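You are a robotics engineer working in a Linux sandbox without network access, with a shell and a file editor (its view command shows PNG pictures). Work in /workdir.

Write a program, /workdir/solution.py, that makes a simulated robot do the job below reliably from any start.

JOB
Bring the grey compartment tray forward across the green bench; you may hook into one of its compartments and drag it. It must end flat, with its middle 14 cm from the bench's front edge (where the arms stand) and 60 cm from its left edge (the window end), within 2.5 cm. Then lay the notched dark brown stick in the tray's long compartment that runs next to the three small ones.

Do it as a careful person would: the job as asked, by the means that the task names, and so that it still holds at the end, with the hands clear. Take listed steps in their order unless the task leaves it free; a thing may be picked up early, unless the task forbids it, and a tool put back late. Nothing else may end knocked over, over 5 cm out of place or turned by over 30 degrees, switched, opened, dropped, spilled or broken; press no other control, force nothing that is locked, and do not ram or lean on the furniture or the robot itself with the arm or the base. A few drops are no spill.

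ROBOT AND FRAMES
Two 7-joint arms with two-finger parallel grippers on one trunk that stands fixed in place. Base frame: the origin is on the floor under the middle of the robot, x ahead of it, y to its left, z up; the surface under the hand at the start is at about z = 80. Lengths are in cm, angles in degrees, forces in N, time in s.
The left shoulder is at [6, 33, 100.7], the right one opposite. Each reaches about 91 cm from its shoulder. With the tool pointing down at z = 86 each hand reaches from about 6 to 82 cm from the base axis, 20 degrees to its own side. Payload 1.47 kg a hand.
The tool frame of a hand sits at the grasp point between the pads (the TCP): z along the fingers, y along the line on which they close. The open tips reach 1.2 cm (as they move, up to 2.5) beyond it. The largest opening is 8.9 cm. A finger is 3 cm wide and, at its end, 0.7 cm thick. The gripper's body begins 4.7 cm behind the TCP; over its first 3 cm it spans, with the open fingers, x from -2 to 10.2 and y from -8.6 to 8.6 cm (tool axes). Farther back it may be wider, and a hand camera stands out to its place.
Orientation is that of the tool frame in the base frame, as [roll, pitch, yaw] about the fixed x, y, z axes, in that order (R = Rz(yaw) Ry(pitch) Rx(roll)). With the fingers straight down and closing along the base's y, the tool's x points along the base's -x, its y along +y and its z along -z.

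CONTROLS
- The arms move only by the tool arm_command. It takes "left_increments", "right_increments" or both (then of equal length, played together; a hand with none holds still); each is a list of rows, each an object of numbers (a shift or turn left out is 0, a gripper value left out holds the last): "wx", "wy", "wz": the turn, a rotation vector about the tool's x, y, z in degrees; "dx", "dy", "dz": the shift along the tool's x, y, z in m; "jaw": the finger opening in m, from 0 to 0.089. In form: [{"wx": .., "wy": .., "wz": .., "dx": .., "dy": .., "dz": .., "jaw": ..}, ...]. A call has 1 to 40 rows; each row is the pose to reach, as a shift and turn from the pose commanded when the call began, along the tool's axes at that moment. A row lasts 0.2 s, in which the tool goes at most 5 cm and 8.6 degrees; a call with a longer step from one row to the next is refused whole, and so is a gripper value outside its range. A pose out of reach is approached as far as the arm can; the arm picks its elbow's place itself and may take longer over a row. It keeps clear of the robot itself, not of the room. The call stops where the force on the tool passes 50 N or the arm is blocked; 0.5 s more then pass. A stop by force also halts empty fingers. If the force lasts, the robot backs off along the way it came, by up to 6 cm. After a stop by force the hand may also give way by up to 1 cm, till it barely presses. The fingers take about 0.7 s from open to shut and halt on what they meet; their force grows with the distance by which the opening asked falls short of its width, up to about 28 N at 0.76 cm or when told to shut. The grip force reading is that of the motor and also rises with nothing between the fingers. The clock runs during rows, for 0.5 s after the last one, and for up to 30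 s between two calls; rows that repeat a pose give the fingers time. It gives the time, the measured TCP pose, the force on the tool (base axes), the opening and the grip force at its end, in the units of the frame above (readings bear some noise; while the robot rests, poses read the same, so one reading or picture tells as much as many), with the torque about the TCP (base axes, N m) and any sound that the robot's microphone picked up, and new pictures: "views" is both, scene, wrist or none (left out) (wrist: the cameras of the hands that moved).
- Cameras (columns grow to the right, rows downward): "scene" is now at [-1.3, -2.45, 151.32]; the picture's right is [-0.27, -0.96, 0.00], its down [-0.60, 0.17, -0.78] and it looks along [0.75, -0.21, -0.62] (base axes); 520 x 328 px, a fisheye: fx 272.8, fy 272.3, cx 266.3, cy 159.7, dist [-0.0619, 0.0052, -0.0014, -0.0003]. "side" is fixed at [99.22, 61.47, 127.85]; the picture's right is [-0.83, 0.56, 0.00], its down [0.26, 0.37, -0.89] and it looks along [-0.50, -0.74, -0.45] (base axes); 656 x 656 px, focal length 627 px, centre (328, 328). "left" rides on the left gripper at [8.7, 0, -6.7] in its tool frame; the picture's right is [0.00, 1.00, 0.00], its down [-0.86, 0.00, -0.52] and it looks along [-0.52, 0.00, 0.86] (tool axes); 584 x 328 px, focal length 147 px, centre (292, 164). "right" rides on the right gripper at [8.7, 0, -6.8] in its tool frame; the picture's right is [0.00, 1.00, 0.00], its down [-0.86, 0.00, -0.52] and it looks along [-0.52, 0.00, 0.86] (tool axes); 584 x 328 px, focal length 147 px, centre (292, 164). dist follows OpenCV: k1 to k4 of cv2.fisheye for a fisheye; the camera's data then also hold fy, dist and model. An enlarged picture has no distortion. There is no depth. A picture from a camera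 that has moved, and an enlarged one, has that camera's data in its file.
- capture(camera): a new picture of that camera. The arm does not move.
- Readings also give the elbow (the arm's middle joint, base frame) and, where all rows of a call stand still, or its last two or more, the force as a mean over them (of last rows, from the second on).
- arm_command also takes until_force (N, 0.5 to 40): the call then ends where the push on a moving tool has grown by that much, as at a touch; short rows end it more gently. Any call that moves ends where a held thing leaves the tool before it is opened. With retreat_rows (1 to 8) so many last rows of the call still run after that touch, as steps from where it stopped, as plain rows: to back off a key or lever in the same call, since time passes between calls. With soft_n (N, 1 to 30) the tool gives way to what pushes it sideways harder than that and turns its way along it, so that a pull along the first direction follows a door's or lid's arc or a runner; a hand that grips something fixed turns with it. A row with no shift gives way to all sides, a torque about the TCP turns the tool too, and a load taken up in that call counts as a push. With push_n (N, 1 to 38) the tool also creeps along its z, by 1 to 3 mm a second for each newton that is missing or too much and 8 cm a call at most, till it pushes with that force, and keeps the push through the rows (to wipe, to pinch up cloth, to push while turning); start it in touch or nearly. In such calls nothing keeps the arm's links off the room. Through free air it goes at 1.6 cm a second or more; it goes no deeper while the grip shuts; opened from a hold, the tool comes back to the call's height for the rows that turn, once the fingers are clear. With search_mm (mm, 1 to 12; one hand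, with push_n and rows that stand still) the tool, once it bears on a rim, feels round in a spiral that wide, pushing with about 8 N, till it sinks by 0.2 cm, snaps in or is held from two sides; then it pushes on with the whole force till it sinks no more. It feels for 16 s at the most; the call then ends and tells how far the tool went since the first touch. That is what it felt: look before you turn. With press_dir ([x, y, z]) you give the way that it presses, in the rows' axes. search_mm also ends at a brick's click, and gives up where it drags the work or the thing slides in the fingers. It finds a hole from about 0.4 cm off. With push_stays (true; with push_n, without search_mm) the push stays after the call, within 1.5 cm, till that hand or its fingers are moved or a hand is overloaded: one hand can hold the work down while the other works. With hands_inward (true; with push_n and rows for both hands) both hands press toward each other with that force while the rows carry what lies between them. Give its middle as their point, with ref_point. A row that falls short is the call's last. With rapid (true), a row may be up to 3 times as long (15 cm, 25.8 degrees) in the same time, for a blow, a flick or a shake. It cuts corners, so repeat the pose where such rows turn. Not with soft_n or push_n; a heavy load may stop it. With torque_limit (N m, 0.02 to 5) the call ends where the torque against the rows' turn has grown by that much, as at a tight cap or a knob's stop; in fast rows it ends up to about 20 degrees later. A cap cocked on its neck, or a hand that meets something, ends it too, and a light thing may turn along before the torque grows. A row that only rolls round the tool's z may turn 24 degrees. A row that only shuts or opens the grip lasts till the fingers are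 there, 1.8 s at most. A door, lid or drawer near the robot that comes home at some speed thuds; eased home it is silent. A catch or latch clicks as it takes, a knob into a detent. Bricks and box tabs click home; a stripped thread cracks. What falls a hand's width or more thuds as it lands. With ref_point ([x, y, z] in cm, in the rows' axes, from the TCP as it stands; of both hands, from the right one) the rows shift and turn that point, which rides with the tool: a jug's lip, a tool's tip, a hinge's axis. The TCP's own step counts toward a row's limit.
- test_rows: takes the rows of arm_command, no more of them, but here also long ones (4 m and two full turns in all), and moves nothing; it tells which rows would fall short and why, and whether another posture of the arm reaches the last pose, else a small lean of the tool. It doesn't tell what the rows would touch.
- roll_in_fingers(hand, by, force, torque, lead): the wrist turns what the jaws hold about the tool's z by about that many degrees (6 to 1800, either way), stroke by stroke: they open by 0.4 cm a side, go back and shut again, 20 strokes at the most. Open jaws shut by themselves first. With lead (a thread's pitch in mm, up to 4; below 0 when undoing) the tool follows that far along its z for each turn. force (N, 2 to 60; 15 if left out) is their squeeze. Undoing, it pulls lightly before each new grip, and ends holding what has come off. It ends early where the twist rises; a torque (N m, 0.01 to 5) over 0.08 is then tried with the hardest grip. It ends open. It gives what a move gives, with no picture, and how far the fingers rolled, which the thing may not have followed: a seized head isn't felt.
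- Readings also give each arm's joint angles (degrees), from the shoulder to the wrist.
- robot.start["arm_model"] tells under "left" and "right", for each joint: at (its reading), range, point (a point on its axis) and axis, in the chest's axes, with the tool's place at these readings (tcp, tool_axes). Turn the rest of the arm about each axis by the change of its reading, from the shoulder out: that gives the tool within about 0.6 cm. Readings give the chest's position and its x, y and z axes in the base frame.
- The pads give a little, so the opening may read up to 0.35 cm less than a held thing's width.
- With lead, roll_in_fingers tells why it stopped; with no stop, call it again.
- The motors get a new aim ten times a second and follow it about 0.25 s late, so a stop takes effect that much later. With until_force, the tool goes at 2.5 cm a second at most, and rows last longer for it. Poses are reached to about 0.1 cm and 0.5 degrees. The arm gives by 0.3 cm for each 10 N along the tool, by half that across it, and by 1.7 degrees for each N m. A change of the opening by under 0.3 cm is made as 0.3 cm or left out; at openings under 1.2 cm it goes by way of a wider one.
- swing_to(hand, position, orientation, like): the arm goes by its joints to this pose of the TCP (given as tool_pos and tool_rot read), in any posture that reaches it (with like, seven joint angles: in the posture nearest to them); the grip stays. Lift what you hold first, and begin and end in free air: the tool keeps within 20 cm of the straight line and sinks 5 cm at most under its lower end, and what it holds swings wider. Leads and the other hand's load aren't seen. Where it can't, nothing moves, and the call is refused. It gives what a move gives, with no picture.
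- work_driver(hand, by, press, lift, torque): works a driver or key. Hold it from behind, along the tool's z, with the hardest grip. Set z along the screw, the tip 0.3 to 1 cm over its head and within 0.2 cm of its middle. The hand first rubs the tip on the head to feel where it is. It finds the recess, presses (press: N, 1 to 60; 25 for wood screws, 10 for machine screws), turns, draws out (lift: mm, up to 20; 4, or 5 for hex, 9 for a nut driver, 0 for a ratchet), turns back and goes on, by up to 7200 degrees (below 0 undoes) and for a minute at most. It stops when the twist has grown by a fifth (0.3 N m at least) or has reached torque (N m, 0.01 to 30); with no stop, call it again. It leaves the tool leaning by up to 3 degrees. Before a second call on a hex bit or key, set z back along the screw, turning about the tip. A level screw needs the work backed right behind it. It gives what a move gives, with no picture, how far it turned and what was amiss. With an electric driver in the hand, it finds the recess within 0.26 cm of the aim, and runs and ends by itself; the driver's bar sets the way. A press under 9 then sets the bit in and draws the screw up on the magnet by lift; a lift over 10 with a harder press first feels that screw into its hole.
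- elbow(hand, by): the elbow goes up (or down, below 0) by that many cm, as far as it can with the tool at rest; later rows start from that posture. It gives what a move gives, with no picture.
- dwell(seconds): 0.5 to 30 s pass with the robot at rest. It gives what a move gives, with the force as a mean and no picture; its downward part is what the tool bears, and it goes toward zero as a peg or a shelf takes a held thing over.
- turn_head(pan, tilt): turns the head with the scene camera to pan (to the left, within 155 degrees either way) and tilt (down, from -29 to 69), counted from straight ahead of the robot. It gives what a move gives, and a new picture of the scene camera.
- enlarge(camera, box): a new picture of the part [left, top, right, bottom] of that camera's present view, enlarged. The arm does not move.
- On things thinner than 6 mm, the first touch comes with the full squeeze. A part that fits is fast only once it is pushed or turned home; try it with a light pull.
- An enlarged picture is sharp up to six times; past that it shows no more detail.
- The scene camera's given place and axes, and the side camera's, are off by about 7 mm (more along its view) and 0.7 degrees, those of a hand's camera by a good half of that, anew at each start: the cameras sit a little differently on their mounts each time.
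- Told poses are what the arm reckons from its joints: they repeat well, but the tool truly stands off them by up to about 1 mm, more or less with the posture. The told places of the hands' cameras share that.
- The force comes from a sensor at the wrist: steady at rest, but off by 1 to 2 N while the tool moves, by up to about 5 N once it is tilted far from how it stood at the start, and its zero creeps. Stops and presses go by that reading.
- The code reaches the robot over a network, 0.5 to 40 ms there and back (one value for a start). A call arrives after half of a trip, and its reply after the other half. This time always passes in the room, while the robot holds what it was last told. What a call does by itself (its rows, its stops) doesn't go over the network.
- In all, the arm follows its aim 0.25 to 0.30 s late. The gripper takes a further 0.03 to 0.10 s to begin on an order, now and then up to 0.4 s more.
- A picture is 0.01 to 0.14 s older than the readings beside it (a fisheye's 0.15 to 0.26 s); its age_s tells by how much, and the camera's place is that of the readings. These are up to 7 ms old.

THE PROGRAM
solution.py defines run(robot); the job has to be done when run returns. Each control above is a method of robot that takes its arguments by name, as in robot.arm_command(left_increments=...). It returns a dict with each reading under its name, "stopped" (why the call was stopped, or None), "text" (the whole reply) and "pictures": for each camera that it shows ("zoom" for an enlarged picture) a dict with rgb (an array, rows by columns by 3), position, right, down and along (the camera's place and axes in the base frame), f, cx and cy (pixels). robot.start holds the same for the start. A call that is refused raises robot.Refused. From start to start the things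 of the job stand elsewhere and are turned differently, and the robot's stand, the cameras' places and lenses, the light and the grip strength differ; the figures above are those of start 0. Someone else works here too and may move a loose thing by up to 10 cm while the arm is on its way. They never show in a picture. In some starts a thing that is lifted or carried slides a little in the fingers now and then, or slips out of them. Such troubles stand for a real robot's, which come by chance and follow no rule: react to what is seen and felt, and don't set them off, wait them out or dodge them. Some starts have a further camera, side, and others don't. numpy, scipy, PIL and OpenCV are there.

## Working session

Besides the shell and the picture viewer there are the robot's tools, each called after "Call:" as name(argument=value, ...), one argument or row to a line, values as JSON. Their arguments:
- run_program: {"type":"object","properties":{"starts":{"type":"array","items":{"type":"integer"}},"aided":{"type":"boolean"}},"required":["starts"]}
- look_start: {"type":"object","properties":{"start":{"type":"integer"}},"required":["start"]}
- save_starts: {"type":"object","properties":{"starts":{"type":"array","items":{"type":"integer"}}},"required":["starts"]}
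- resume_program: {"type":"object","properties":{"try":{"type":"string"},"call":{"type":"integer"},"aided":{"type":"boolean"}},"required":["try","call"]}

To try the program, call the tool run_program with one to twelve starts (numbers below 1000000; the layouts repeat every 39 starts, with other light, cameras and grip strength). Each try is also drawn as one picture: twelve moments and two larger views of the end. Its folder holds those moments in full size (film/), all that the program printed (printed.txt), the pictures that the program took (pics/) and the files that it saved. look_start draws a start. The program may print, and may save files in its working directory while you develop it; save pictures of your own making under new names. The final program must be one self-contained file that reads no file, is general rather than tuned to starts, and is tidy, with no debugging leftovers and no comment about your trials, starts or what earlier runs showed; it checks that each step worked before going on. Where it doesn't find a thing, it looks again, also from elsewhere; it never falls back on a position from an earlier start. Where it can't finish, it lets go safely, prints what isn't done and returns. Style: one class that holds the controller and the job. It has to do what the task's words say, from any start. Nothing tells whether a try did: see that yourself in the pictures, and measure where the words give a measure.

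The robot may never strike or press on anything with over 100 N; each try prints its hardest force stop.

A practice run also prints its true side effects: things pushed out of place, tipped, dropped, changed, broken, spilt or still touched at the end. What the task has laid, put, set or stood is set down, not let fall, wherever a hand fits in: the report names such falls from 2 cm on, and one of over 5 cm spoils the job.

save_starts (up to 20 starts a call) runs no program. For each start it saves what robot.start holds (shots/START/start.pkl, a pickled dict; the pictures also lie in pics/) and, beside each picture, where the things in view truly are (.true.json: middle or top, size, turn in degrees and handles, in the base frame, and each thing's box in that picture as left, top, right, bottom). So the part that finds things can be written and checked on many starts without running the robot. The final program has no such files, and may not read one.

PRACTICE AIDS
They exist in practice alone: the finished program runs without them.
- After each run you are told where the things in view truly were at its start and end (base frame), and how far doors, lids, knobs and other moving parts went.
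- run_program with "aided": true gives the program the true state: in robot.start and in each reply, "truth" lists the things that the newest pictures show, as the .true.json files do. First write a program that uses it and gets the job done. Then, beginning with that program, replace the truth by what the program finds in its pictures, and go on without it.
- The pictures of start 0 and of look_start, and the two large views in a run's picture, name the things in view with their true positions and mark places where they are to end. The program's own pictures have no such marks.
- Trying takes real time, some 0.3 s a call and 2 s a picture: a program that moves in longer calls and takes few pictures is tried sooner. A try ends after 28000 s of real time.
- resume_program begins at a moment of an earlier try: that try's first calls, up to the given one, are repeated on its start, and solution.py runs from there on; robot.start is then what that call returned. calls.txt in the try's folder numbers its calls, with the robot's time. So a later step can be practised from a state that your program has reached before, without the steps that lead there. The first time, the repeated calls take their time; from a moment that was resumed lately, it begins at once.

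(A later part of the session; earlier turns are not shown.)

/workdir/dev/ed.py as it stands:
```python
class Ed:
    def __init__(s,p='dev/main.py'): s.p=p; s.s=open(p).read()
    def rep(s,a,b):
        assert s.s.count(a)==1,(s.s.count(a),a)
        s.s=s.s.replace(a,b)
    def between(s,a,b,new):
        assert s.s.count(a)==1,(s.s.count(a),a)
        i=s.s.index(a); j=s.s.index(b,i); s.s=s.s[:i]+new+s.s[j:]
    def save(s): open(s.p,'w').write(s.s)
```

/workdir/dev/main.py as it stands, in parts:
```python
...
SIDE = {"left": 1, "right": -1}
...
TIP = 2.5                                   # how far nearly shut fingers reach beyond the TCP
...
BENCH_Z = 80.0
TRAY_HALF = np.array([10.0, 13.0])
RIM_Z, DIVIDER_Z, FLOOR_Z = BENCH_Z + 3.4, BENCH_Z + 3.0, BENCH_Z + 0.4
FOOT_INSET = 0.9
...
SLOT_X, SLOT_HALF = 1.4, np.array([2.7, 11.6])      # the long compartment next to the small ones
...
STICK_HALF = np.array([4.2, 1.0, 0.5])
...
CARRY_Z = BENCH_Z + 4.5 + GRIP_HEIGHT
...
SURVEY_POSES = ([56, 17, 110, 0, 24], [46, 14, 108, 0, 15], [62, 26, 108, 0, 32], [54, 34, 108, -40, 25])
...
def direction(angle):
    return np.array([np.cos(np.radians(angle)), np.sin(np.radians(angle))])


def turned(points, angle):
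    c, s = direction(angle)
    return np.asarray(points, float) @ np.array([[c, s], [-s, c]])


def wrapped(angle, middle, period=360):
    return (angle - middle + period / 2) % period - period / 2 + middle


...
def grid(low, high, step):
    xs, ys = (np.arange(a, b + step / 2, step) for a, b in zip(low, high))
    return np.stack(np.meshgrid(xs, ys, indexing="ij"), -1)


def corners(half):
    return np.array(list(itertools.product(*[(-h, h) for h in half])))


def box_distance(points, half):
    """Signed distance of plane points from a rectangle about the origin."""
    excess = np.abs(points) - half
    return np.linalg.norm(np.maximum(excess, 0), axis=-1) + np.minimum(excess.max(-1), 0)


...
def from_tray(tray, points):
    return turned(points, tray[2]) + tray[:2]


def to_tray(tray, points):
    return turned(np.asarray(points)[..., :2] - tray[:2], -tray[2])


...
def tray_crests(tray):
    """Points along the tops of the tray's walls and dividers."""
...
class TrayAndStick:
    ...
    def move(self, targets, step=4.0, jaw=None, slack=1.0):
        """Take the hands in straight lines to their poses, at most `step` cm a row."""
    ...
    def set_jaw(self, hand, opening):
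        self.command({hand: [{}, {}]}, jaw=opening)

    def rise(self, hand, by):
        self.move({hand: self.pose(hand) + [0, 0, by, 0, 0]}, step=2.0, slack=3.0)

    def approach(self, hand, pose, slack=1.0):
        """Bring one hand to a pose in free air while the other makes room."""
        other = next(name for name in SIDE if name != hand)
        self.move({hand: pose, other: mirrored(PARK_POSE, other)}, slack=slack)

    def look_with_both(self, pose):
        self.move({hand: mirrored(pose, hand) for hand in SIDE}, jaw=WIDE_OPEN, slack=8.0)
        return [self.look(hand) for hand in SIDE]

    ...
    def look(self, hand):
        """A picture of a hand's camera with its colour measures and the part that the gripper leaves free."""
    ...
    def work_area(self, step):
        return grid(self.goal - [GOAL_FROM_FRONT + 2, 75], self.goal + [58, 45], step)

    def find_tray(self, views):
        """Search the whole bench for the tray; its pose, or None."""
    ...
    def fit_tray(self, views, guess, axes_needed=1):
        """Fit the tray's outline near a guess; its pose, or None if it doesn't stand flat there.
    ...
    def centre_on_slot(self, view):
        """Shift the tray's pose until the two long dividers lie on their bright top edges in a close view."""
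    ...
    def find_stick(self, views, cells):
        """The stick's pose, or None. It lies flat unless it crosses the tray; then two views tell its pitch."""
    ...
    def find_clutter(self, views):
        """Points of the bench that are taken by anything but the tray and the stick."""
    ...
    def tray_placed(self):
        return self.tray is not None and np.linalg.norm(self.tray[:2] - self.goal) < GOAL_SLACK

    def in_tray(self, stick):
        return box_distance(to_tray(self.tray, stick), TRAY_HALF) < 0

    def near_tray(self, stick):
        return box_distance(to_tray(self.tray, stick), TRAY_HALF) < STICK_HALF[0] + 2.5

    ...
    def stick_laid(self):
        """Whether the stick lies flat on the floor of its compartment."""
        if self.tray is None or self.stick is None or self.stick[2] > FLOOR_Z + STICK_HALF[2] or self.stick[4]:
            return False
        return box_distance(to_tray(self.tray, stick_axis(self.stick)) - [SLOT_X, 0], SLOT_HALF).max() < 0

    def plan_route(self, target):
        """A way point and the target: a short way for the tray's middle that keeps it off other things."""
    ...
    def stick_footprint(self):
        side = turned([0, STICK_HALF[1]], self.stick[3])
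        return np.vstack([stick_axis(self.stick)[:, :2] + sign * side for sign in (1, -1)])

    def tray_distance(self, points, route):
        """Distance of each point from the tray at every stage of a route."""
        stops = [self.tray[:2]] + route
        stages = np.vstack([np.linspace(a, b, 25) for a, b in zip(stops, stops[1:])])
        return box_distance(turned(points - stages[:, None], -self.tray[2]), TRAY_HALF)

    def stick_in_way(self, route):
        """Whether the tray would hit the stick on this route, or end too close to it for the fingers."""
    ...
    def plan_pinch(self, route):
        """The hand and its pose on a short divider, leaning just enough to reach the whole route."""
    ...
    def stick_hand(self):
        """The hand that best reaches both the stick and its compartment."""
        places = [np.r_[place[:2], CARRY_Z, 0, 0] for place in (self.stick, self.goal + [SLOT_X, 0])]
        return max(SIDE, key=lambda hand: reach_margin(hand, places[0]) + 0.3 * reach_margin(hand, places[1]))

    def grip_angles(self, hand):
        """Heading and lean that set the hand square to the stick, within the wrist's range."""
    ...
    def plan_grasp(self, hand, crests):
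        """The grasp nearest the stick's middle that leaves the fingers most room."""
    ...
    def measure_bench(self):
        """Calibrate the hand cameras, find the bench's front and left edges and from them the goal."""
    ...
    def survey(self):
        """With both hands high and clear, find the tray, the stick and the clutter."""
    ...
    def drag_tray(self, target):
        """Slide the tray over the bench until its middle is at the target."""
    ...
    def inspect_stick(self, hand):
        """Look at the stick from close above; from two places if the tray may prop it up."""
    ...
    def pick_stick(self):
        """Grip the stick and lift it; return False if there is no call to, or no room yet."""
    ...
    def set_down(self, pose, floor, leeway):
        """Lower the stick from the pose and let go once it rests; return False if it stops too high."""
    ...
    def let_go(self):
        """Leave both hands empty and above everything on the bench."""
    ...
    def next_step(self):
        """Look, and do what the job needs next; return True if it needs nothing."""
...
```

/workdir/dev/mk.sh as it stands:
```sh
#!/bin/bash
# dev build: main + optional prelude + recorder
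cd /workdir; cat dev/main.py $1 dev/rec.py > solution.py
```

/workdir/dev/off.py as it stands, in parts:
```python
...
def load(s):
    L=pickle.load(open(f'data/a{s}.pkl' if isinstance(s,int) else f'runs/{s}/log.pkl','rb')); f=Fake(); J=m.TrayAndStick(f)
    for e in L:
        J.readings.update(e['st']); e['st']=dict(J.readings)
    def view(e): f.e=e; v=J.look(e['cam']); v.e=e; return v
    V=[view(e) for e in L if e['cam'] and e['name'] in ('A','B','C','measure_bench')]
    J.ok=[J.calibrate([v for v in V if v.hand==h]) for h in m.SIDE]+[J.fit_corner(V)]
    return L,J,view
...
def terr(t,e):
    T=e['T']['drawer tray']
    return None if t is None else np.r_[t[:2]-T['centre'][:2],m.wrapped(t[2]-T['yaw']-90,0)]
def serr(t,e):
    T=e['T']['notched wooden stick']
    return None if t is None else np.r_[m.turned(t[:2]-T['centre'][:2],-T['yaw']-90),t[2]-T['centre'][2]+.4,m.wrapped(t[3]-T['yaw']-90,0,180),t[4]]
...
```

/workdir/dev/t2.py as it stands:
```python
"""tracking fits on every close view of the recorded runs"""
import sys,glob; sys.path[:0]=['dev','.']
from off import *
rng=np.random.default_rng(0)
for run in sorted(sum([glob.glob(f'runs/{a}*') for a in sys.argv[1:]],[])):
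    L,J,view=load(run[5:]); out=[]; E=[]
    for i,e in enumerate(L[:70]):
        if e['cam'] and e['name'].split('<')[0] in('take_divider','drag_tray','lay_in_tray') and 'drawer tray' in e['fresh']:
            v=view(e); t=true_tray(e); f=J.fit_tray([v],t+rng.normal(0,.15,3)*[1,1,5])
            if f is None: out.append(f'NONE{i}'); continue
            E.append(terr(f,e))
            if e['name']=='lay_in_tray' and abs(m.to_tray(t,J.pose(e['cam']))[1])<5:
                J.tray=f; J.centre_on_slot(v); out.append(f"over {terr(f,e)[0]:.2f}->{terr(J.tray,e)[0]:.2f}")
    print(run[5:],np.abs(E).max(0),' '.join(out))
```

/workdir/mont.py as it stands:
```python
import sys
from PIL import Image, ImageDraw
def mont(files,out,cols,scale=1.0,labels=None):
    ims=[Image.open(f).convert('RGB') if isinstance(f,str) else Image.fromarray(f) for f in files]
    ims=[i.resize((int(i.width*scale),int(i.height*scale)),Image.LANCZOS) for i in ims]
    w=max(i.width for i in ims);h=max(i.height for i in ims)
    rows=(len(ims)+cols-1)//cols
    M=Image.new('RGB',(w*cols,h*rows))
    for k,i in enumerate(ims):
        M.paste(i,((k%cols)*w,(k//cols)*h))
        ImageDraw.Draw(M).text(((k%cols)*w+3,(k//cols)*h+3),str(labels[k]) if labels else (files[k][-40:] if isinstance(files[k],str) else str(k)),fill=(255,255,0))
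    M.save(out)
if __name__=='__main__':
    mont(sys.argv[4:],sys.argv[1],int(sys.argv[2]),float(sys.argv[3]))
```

View /workdir/pics/c.png

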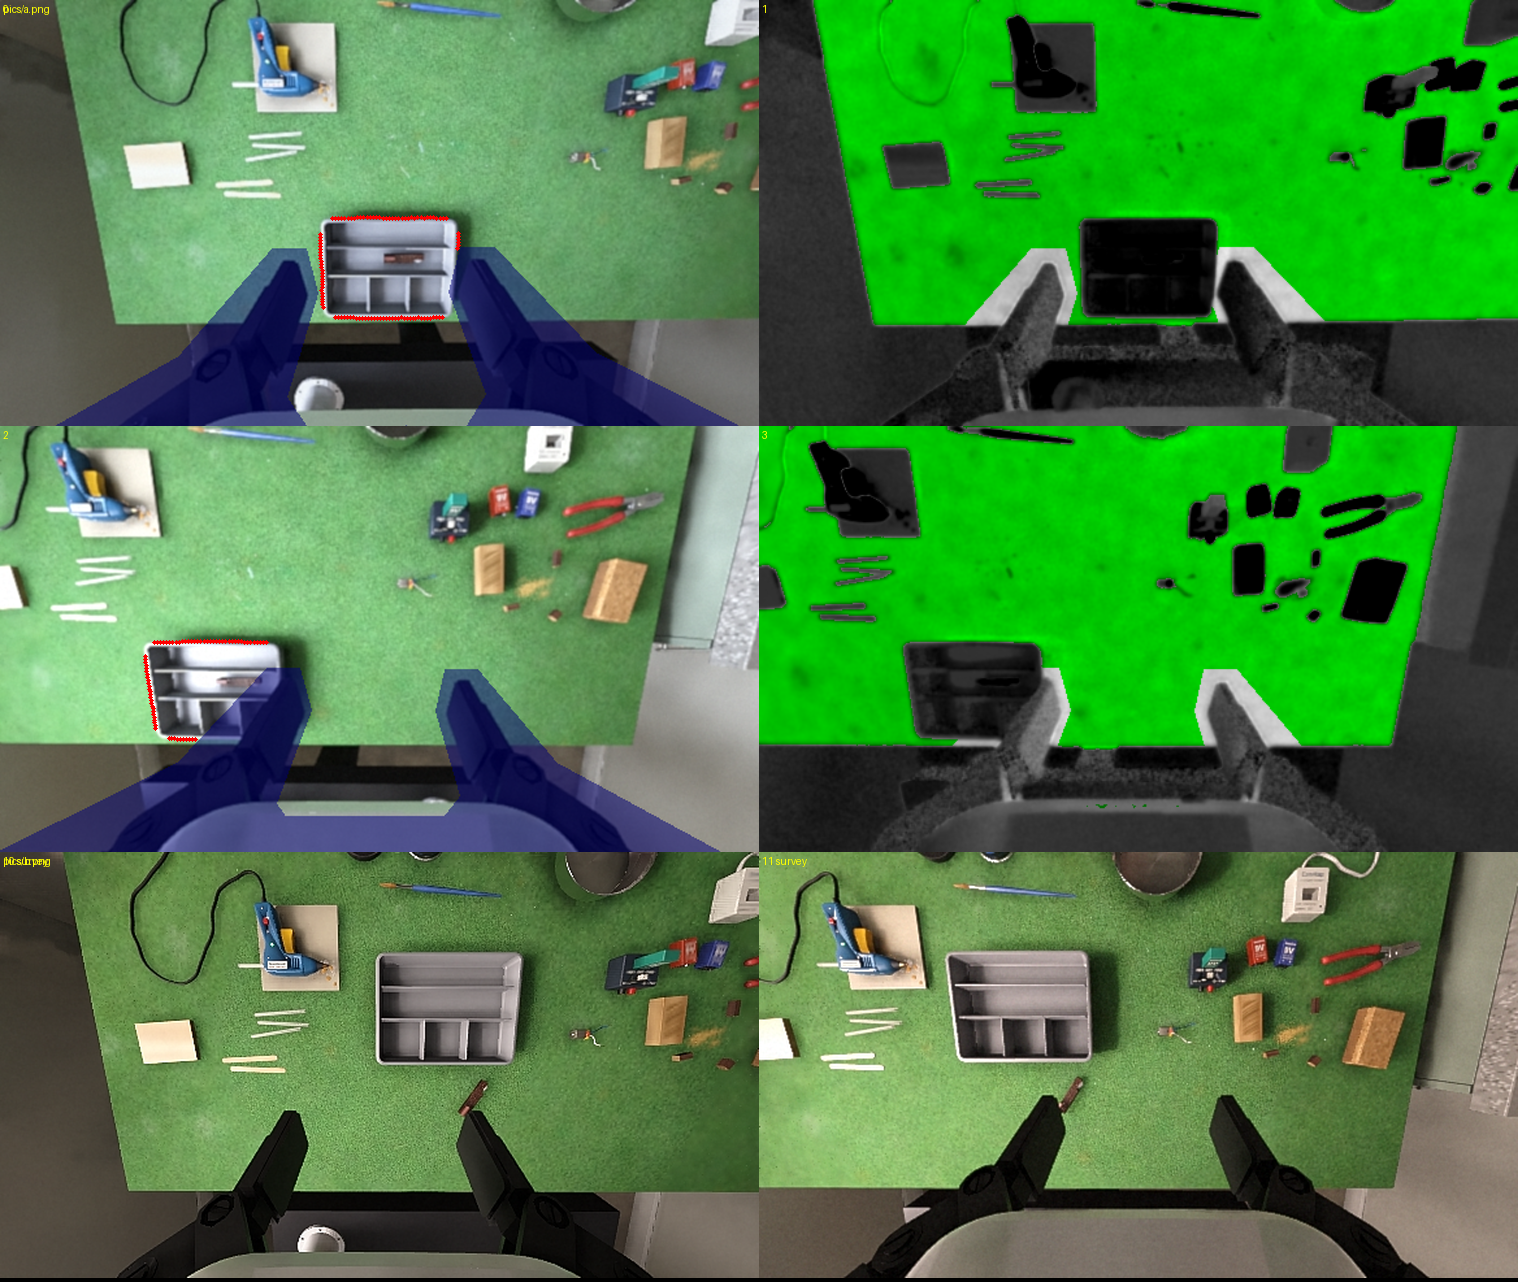

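```bash
cd /workdir; python3 - <<'EOF'
import sys; sys.path.insert(0,'dev')
from ed import Ed
e=Ed()
e.rep("ROUNDS = 12","ROUNDS = 16")
e.rep("PINCH_Z = FLOOR_Z + 1.0 + TIP\n","PINCH_Z = FLOOR_Z + 1.0 + TIP\nGATE_Y = TRAY_HALF[1] + STICK_HALF[0] + 1.0         # where a carried stick lines up beyond the tray's end\n")
e.rep("""            lever = TRAY_HALF[axis] - eye @ normal
            shows_foot = -lever * (RIM_Z - BENCH_Z) > FOOT_INSET * (view.position[2] - RIM_Z)
""","""            slant = (TRAY_HALF[axis] - eye @ normal) / height
            shows_foot = -slant * (RIM_Z - BENCH_Z) > FOOT_INSET
""")
e.rep("        eye = to_tray(tray, view.position)\n","        eye, height = to_tray(tray, view.position), view.position[2] - RIM_Z\n")
e.rep("""offset=TRAY_HALF[axis] - inset, lever=lever,
                                      weight=0.4 if shows_foot else 1.0, tested=usable.sum(),
                                      points=rays[found, first[found]])
""","""offset=TRAY_HALF[axis] - inset,
                                      swell=np.array([slant, height / view.focal]), tested=usable.sum(),
                                      weight=0.4 if shows_foot else 1.0, points=rays[found, first[found]])
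""")
e.rep("        A fourth unknown scales the outline about the camera, whose height is known least well.\n","        Two more unknowns swell the outline: an error in the camera's height, and the blur in pixels.\n")
e.rep("""                gaps = [side.weight * (to_tray(trial, side.points) @ side.normal - side.offset - trial[3] * side.lever)
                        for side in sides]
                return np.concatenate(gaps + [0.02 * (trial[:3] - guess), [3.0 * trial[3]]])

            fit = least_squares(misfit, least_squares(misfit, np.r_[tray, 0], loss="soft_l1", f_scale=0.3).x,
                                loss="cauchy", f_scale=0.15)
""","""                gaps = [side.weight * (to_tray(trial, side.points) @ side.normal - side.offset - trial[3:] @ side.swell)
                        for side in sides]
                return np.concatenate(gaps + [(trial - prior) * [0.02, 0.02, 0.02, 0.6, 0.25]])

            fit = least_squares(misfit, least_squares(misfit, np.r_[tray, prior[3:]], loss="soft_l1", f_scale=0.3).x,
                                loss="soft_l1", f_scale=0.1)
""")
e.rep("        tray = np.array(guess, float)\n        for search in (2.5, 1.2, 1.0):","        tray, prior = guess, np.r_[guess, 0.0, 0.7]\n        for search in (2.5, 1.2, 1.0):")
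e.rep("fit.fun[:-4]","fit.fun[:-len(prior)]")
e.rep("if abs(fit.x[3]) > 0.08 or any","if np.abs(fit.fun[-2:]).max() > 0.6 or any")
e.rep("        likeness = np.where(brown & (view.lightness < 1.0), 1.0, 0.4 * (solid & (view.redness < 0.38)))\n",
"        likeness = np.select([brown & (view.lightness < 1.0), solid & (view.redness < 0.38), ~view.seen], [1.0, 0.4, 0.2])\n")
e.between("    def inspect_stick","    def pick_stick",'''    def inspect_stick(self, hand):
        """Look at the stick from close above; from a second place too if it isn't plain or the tray may prop it."""
        heading, middle = self.grip_angles(hand)[0], self.stick[:2]
        views = []
        for back, lean in ((2.0, 0), (8.0, 20)):
            self.approach(hand, np.r_[middle - back * direction(heading), BENCH_Z + 13, heading, lean], slack=6.0)
            views.append(self.look(hand))
            self.stick = self.find_stick(views, grid(middle - 17, middle + 17, 0.25))
            if self.stick is not None and not self.near_tray(self.stick):
                return
        if self.stick is None:
            raise RuntimeError("the stick is not where it was")
        tray = self.fit_tray(views, self.tray)
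        if tray is not None:
            self.tray = tray

''')
e.between("    def slot_pose","    def let_go",'''    def carry_pose(self, x, y):
        """The pose that holds the stick along the long compartments, its middle over the tray's [x, y]."""
        heading = wrapped(self.tray[2] + 90, -90 * SIDE[self.holder], 180)
        return np.r_[from_tray(self.tray, [x, y]) - self.overhang * direction(heading), CARRY_Z, heading, 0]

    def lay_in_tray(self):
        """Carry the stick in over its compartment's nearer end, check the fit from above and lay it down."""
        hand = self.holder
        x, y = to_tray(self.tray, self.pose(hand))
        end = np.copysign(1, y)
        if not self.in_tray(self.pose(hand)):
            if abs(x) > TRAY_HALF[0] and abs(y) < GATE_Y:
                self.move({hand: self.carry_pose(x, end * GATE_Y)}, step=3.0, slack=4.0)
            self.move({hand: self.carry_pose(SLOT_X, end * GATE_Y)}, step=3.0, slack=4.0)
        for y in end * np.array([3.0, 1.0, 5.0]):
            self.move({hand: self.carry_pose(SLOT_X, y)}, step=3.0)
            view = self.look(hand)
            tray = self.fit_tray([view], self.tray)
            if tray is None:
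                continue
            if np.linalg.norm(tray[:2] - self.tray[:2]) > 1.5:
                raise RuntimeError("the tray has left its place")
            self.tray = tray
            self.centre_on_slot(view)
            pose = self.carry_pose(SLOT_X, y)
            self.move({hand: pose})
            if self.set_down(pose, FLOOR_Z, 0.85):
                return
        raise RuntimeError("the stick could not be laid in its compartment")

''')
e.save()
EOF
cat > dev/t3.py <<'EOF'
"""re-evaluate surveys of recorded runs"""
import sys,glob; sys.path[:0]=['dev','.']
from off import *
for run in sorted(sum([glob.glob(f'runs/{a}*') for a in sys.argv[1:]],[])):
    L,J,view=load(run[5:]); out=[]; n=0
    for i,e in enumerate(L):
        if e['cam']=='right' and e['name']=='survey' and n<5:
            n+=1; V=[view(L[i-1]),view(e)]; J.tray=J.find_tray(V)
            if J.tray is None: out.append(f'{i}:NOTRAY'); continue
            C=J.work_area(.33); J.stick=J.find_stick(V,C); se=serr(J.stick,e)
            out.append(f"{i}:t{np.linalg.norm(terr(J.tray,e)[:2]):.2f}"+(' none' if se is None else f" s{np.linalg.norm(se[:2]):.1f}/{se[3]:.0f}"+'L'*int(J.stick_laid())))
    print(run[5:],'; '.join(out))
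EOF
(python3 dev/t3.py 008 009 > pics/o1.txt &  python3 dev/t3.py 010 > pics/o2.txt; python3 dev/t2.py 010 > pics/o3.txt; wait); cat pics/o[123].txt
```

```text
008_start0 11:t0.14 s0.0/-1; 37:t0.15 s0.1/-1; 55:t0.11 s0.5/-3L
008_start1 11:t0.07 s0.0/-1; 34:t0.15 s0.0/-1; 52:t0.12 s0.5/-3L
008_start2 11:t0.08 s0.1/-2; 27:t0.13 s0.1/-2; 45:t0.34 s0.6/-6L
008_start3 11:t0.08 none; 14:t0.16 none; 17:t0.31 s0.2/-2; 33:t0.19 s0.5/-5; 36:t0.19 none
009_start10 11:t0.17 s0.3/0; 37:t0.10 s0.5/-0; 55:t0.11 s0.5/-4L
009_start11 11:t0.08 s0.1/0; 27:t0.40 s0.1/1; 45:t0.38 s0.2/2L
009_start4 11:t0.22 s0.3/-2; 27:t0.20 s0.3/-2; 39:t0.20 s0.3/-3; 66:t0.17 s0.2/-0L
009_start5 11:t0.07 s0.2/-1; 34:t0.02 s0.2/-2; 74:t0.06 s0.2/-1; 114:t0.17 s0.2/-1; 154:t0.02 s0.2/-2
009_start6 11:t0.14 s0.2/0; 27:t0.13 s0.2/-0; 51:t0.13 s0.5/-3L
009_start7 11:t0.21 s0.4/-1; 27:t0.20 s0.4/-1; 45:t0.22 s0.1/2L
009_start8 11:t0.23 s0.3/-1; 27:t0.03 s0.4/-1; 40:t0.10 s0.4/-1; 53:t0.11 s0.4/-1; 71:t0.06 s0.1/1L
009_start9 11:t0.02 s0.1/2; 27:t0.28 s0.1/1; 56:t0.27 s0.1/4L
010_start12 11:t0.16 s0.2/3; 29:t0.18 s0.3/0; 48:t0.07 s0.2/0; 66:t0.19 s0.2/3L
010_start13 11:t0.14 s0.2/-2; 37:t0.11 s0.3/-2; 40:t0.09 s0.1/-2; 58:t0.04 s0.2/1L
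010_start14 11:t0.07 s0.2/-0; 30:t0.14 s0.2/1; 43:t0.17 s0.3/-0; 62:t0.17 s0.4/-1; 80:t0.11 s0.0/0L
010_start15 11:t0.02 s0.1/-1; 27:t0.17 s0.2/-1; 45:t0.14 s0.1/-6L
010_start16 11:t0.10 s0.1/-2; 27:t0.14 s0.2/-2; 45:t0.14 s0.2/1L
010_start17 11:t0.04 s0.2/-0; 25:t0.03 s0.2/-1; 48:t0.33 s0.2/-0; 66:t0.43 s0.2/1L
010_start18 11:t0.22 s0.1/-1; 27:t0.22 s0.2/-1; 45:t0.16 s0.2/-1L
010_start19 11:t0.04 s0.1/-0; 27:t0.11 s0.1/-0; 45:t0.11 s0.3/-1L
010_start5 11:t0.10 s0.1/-1; 27:t0.21 s0.1/-1; 40:t0.22 s0.1/-1; 56:t0.22 s0.1/-0; 72:t0.20 s0.2/-2
010_start12 [0.35 0.16 0.36] over -0.10->-0.16
010_start13 [0.23 0.22 0.96] over -0.05->-0.13
010_start14 [0.08 0.18 0.55] NONE54
010_start15 [0.24 0.19 0.49] over -0.16->-0.12
010_start16 [0.21 0.12 0.41] over 0.10->0.08
010_start17 [0.27 0.11 0.6 ] over 0.14->0.04
010_start18 [0.12 0.15 0.18] over -0.08->-0.00
010_start19 [0.14 0.08 0.52] over -0.14->-0.10
010_start5 [0.2  0.07 0.84] NONE49 NONE65
```

```bash
cd /workdir; cat > dev/t4.py <<'EOF'
"""draw clutter and route"""
import sys; sys.path[:0]=['dev','.']
from off import *
import cv2
from mont import mont
ims=[]
for a in sys.argv[1:]:
    run,i=a.split(':'); i=int(i); L,J,view=load(run)
    V=[view(L[i-1]),view(L[i])]; J.tray=J.find_tray(V); J.stick=J.find_stick(V,J.work_area(.33)); J.clutter=J.find_clutter(V)
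    r=J.plan_route(J.goal); im=np.full((400,560,3),255,np.uint8); P=lambda p:(int(280-p[1]*4.5),int(400-(p[0]-22)*4.5))
    for p in J.clutter: cv2.circle(im,P(p),1,(0,0,0),-1)
    for p in J.stick_footprint(): cv2.circle(im,P(p),1,(200,0,0),-1)
    for c,col in zip([J.tray[:2]]+r,((0,0,255),(0,160,0),(255,0,255))):
        cv2.polylines(im,[np.array([P(p) for p in m.from_tray(np.r_[c,J.tray[2]],m.corners(m.TRAY_HALF))[[0,1,3,2]]])],True,col)
    d=J.tray_distance(J.stick_footprint(),r).min(); g=J.plan_grasp(J.stick_hand(),m.tray_crests(np.r_[r[-1],J.tray[2]]))
    print(a,'stick dist %.1f room %.1f'%(d,g.room),'clutter dist %.1f'%J.tray_distance(J.clutter,r).min(),J.stick_in_way(r),J.plan_pinch(r)); ims.append(im)
mont(ims,'pics/a.png',3,1,sys.argv[1:])
EOF
python3 dev/t4.py 010_start17:11 010_start12:11 010_start14:11 010_start19:11 009_start9:11 009_start10:11
```

```text
010_start17:11 stick dist 0.5 room 3.4 clutter dist 0.5 True ('left', array([70.57, 10.22, 83.9 ,  0.02, 20.  ]))
010_start12:11 stick dist 0.1 room 1.4 clutter dist 1.0 True ('left', array([61.05,  8.92, 83.9 ,  0.05, 20.  ]))
010_start14:11 stick dist 2.7 room 5.0 clutter dist 3.0 False ('left', array([68.88,  3.89, 83.9 , -0.18, 20.  ]))
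010_start19:11 stick dist 1.7 room 4.2 clutter dist 0.7 False ('left', array([70.94, 13.97, 83.9 ,  0.19, 20.  ]))
009_start9:11 stick dist 2.6 room 5.0 clutter dist 3.0 False ('left', array([56.07,  2.87, 83.9 ,  0.16, 20.  ]))
009_start10:11 stick dist 3.4 room 5.0 clutter dist 4.3 False ('right', array([64.64, -8.26, 83.9 , -0.02, 20.  ]))
```

View /workdir/pics/a.png

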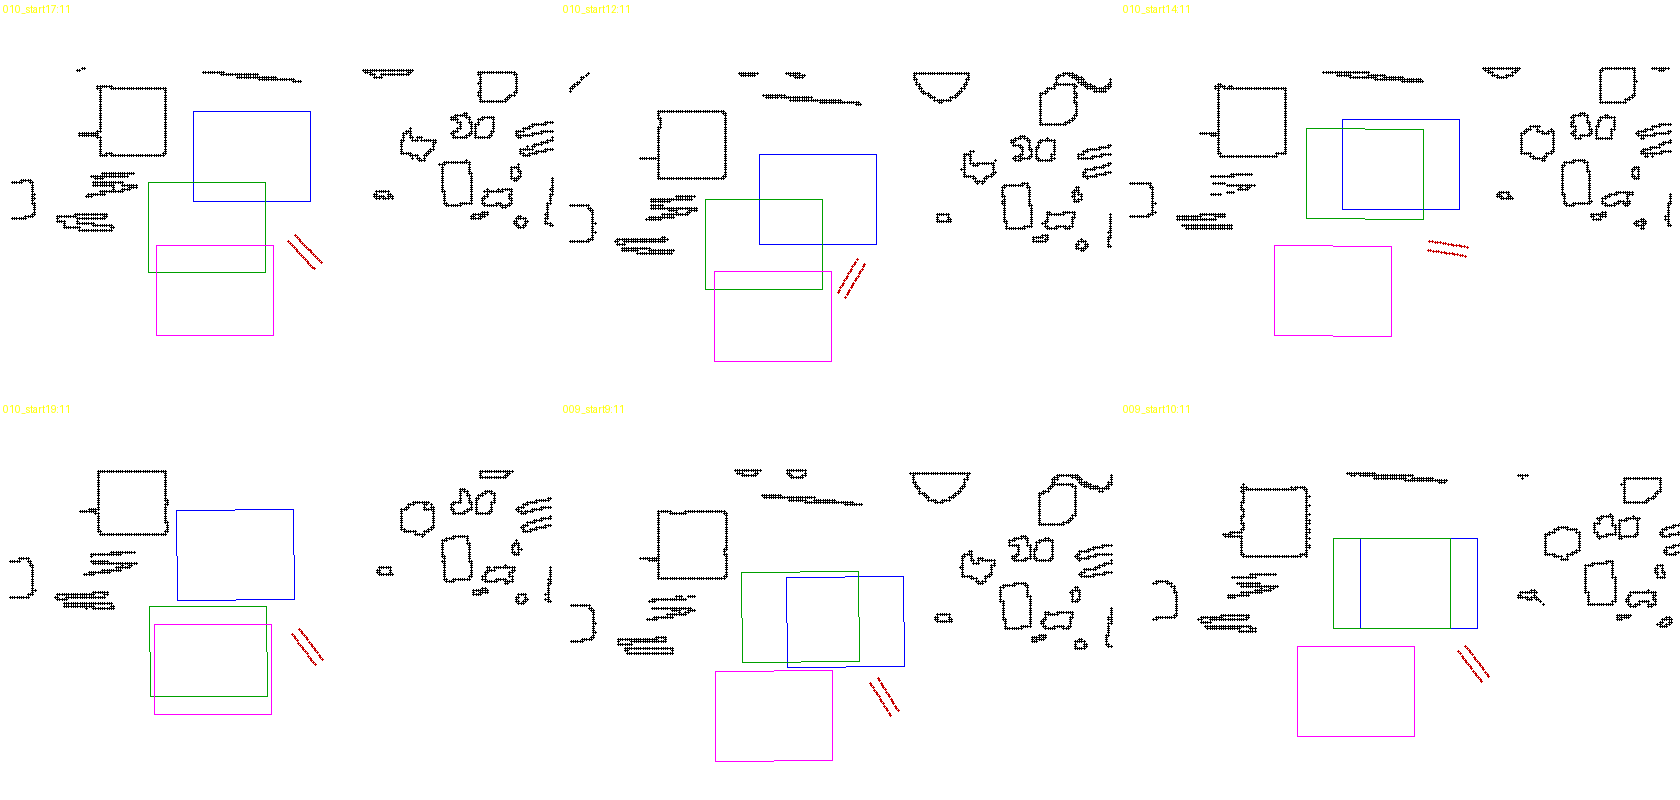

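```bash
cd /workdir; python3 - <<'EOF'
import sys; sys.path.insert(0,'dev')
from ed import Ed
e=Ed()
e.between("        start, things = self.tray[:2], self.clutter","        vias = np.vstack",'''        start = self.tray[:2]
        things = [(point, 1.0) for point in self.clutter if np.linalg.norm(point - (start + target) / 2) < 55]
        if self.stick is not None and not self.in_tray(self.stick):
            things += [(point, 0.0) for point in self.stick_footprint()]
        cells = grid(np.minimum(start, target) - [0, 10], np.maximum(start, target) + [1, 10], 1.0)
        room = np.full(cells.shape[:2], 3.5)
        for point, berth in things:
            room = np.minimum(room, box_distance(turned(point - cells, -self.tray[2]), TRAY_HALF) - berth)
''')
e.save()
EOF
cat > dev/scen.py <<'EOF'

# ---------------- dev scenario prelude
_LAY={0:(80.7,5.8),1:(69.1,3.6),2:(68.9,7.9),3:(74.2,2.8),4:(80.4,4.7),5:(75.3,5.4),6:(69.4,3.7),7:(73.0,1.9),8:(74.2,8.2),9:(61.6,-1.2),10:(70.3,-4.1),11:(72.9,-1.2),12:(66.7,4.9),13:(77.3,8.2),14:(74.3,-.2),15:(75.9,7.8),16:(78.3,3.7),17:(76.1,6.1),18:(78.9,1.8),19:(76.5,9.9)}
_SCEN={0:('far',87,3),1:(1.4,-11.8,0),2:(1.4,-13.8,0),7:(1.4,-12.65,0),9:(1.4,0,90),10:(1.4,-14.6,90),11:(6.8,-2,0),13:(1.4,-2,45),15:(-5.5,0,0),16:(-11.9,-3,0),18:(11.4,-3,0),19:(-5.5,-8,90)}
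def _prelude(r,J):
    c=r.T['drawer tray']['centre'][:2]; k=min(_LAY,key=lambda k:np.linalg.norm(np.subtract(_LAY[k],c))); sc=_SCEN[k]
    J.measure_bench()
    for _ in range(8):
        try:
            J.survey()
            if sc[0]=='far':
                J.stick=None; J.clutter=J.clutter[:0]; J.drag_tray(np.array(sc[1:],float)); break
            if not J.tray_placed(): J.next_step(); continue
            if J.pick_stick():
                h=J.holder; p=J.carry_pose(sc[0],sc[1]); p[3]-=sc[2]*-SIDE[h]
                J.move({h:p},step=3); J.holder=None; J.set_jaw(h,4.); J.robot.dwell(seconds=1); J.rise(h,6); break
        except RuntimeError as x: J.let_go()
    J.look_with_both(SURVEY_POSES[0]); t=r.T['drawer tray']; s=r.T['notched wooden stick']
    print('STAGED',sc,'at',len(r.log),np.round(np.subtract(s['centre'],t['centre'][:2]+[80]),1),s['yaw']+90,s['tilt'])
EOF
dev/mk.sh dev/scen.py
```

```text
(no output)
```

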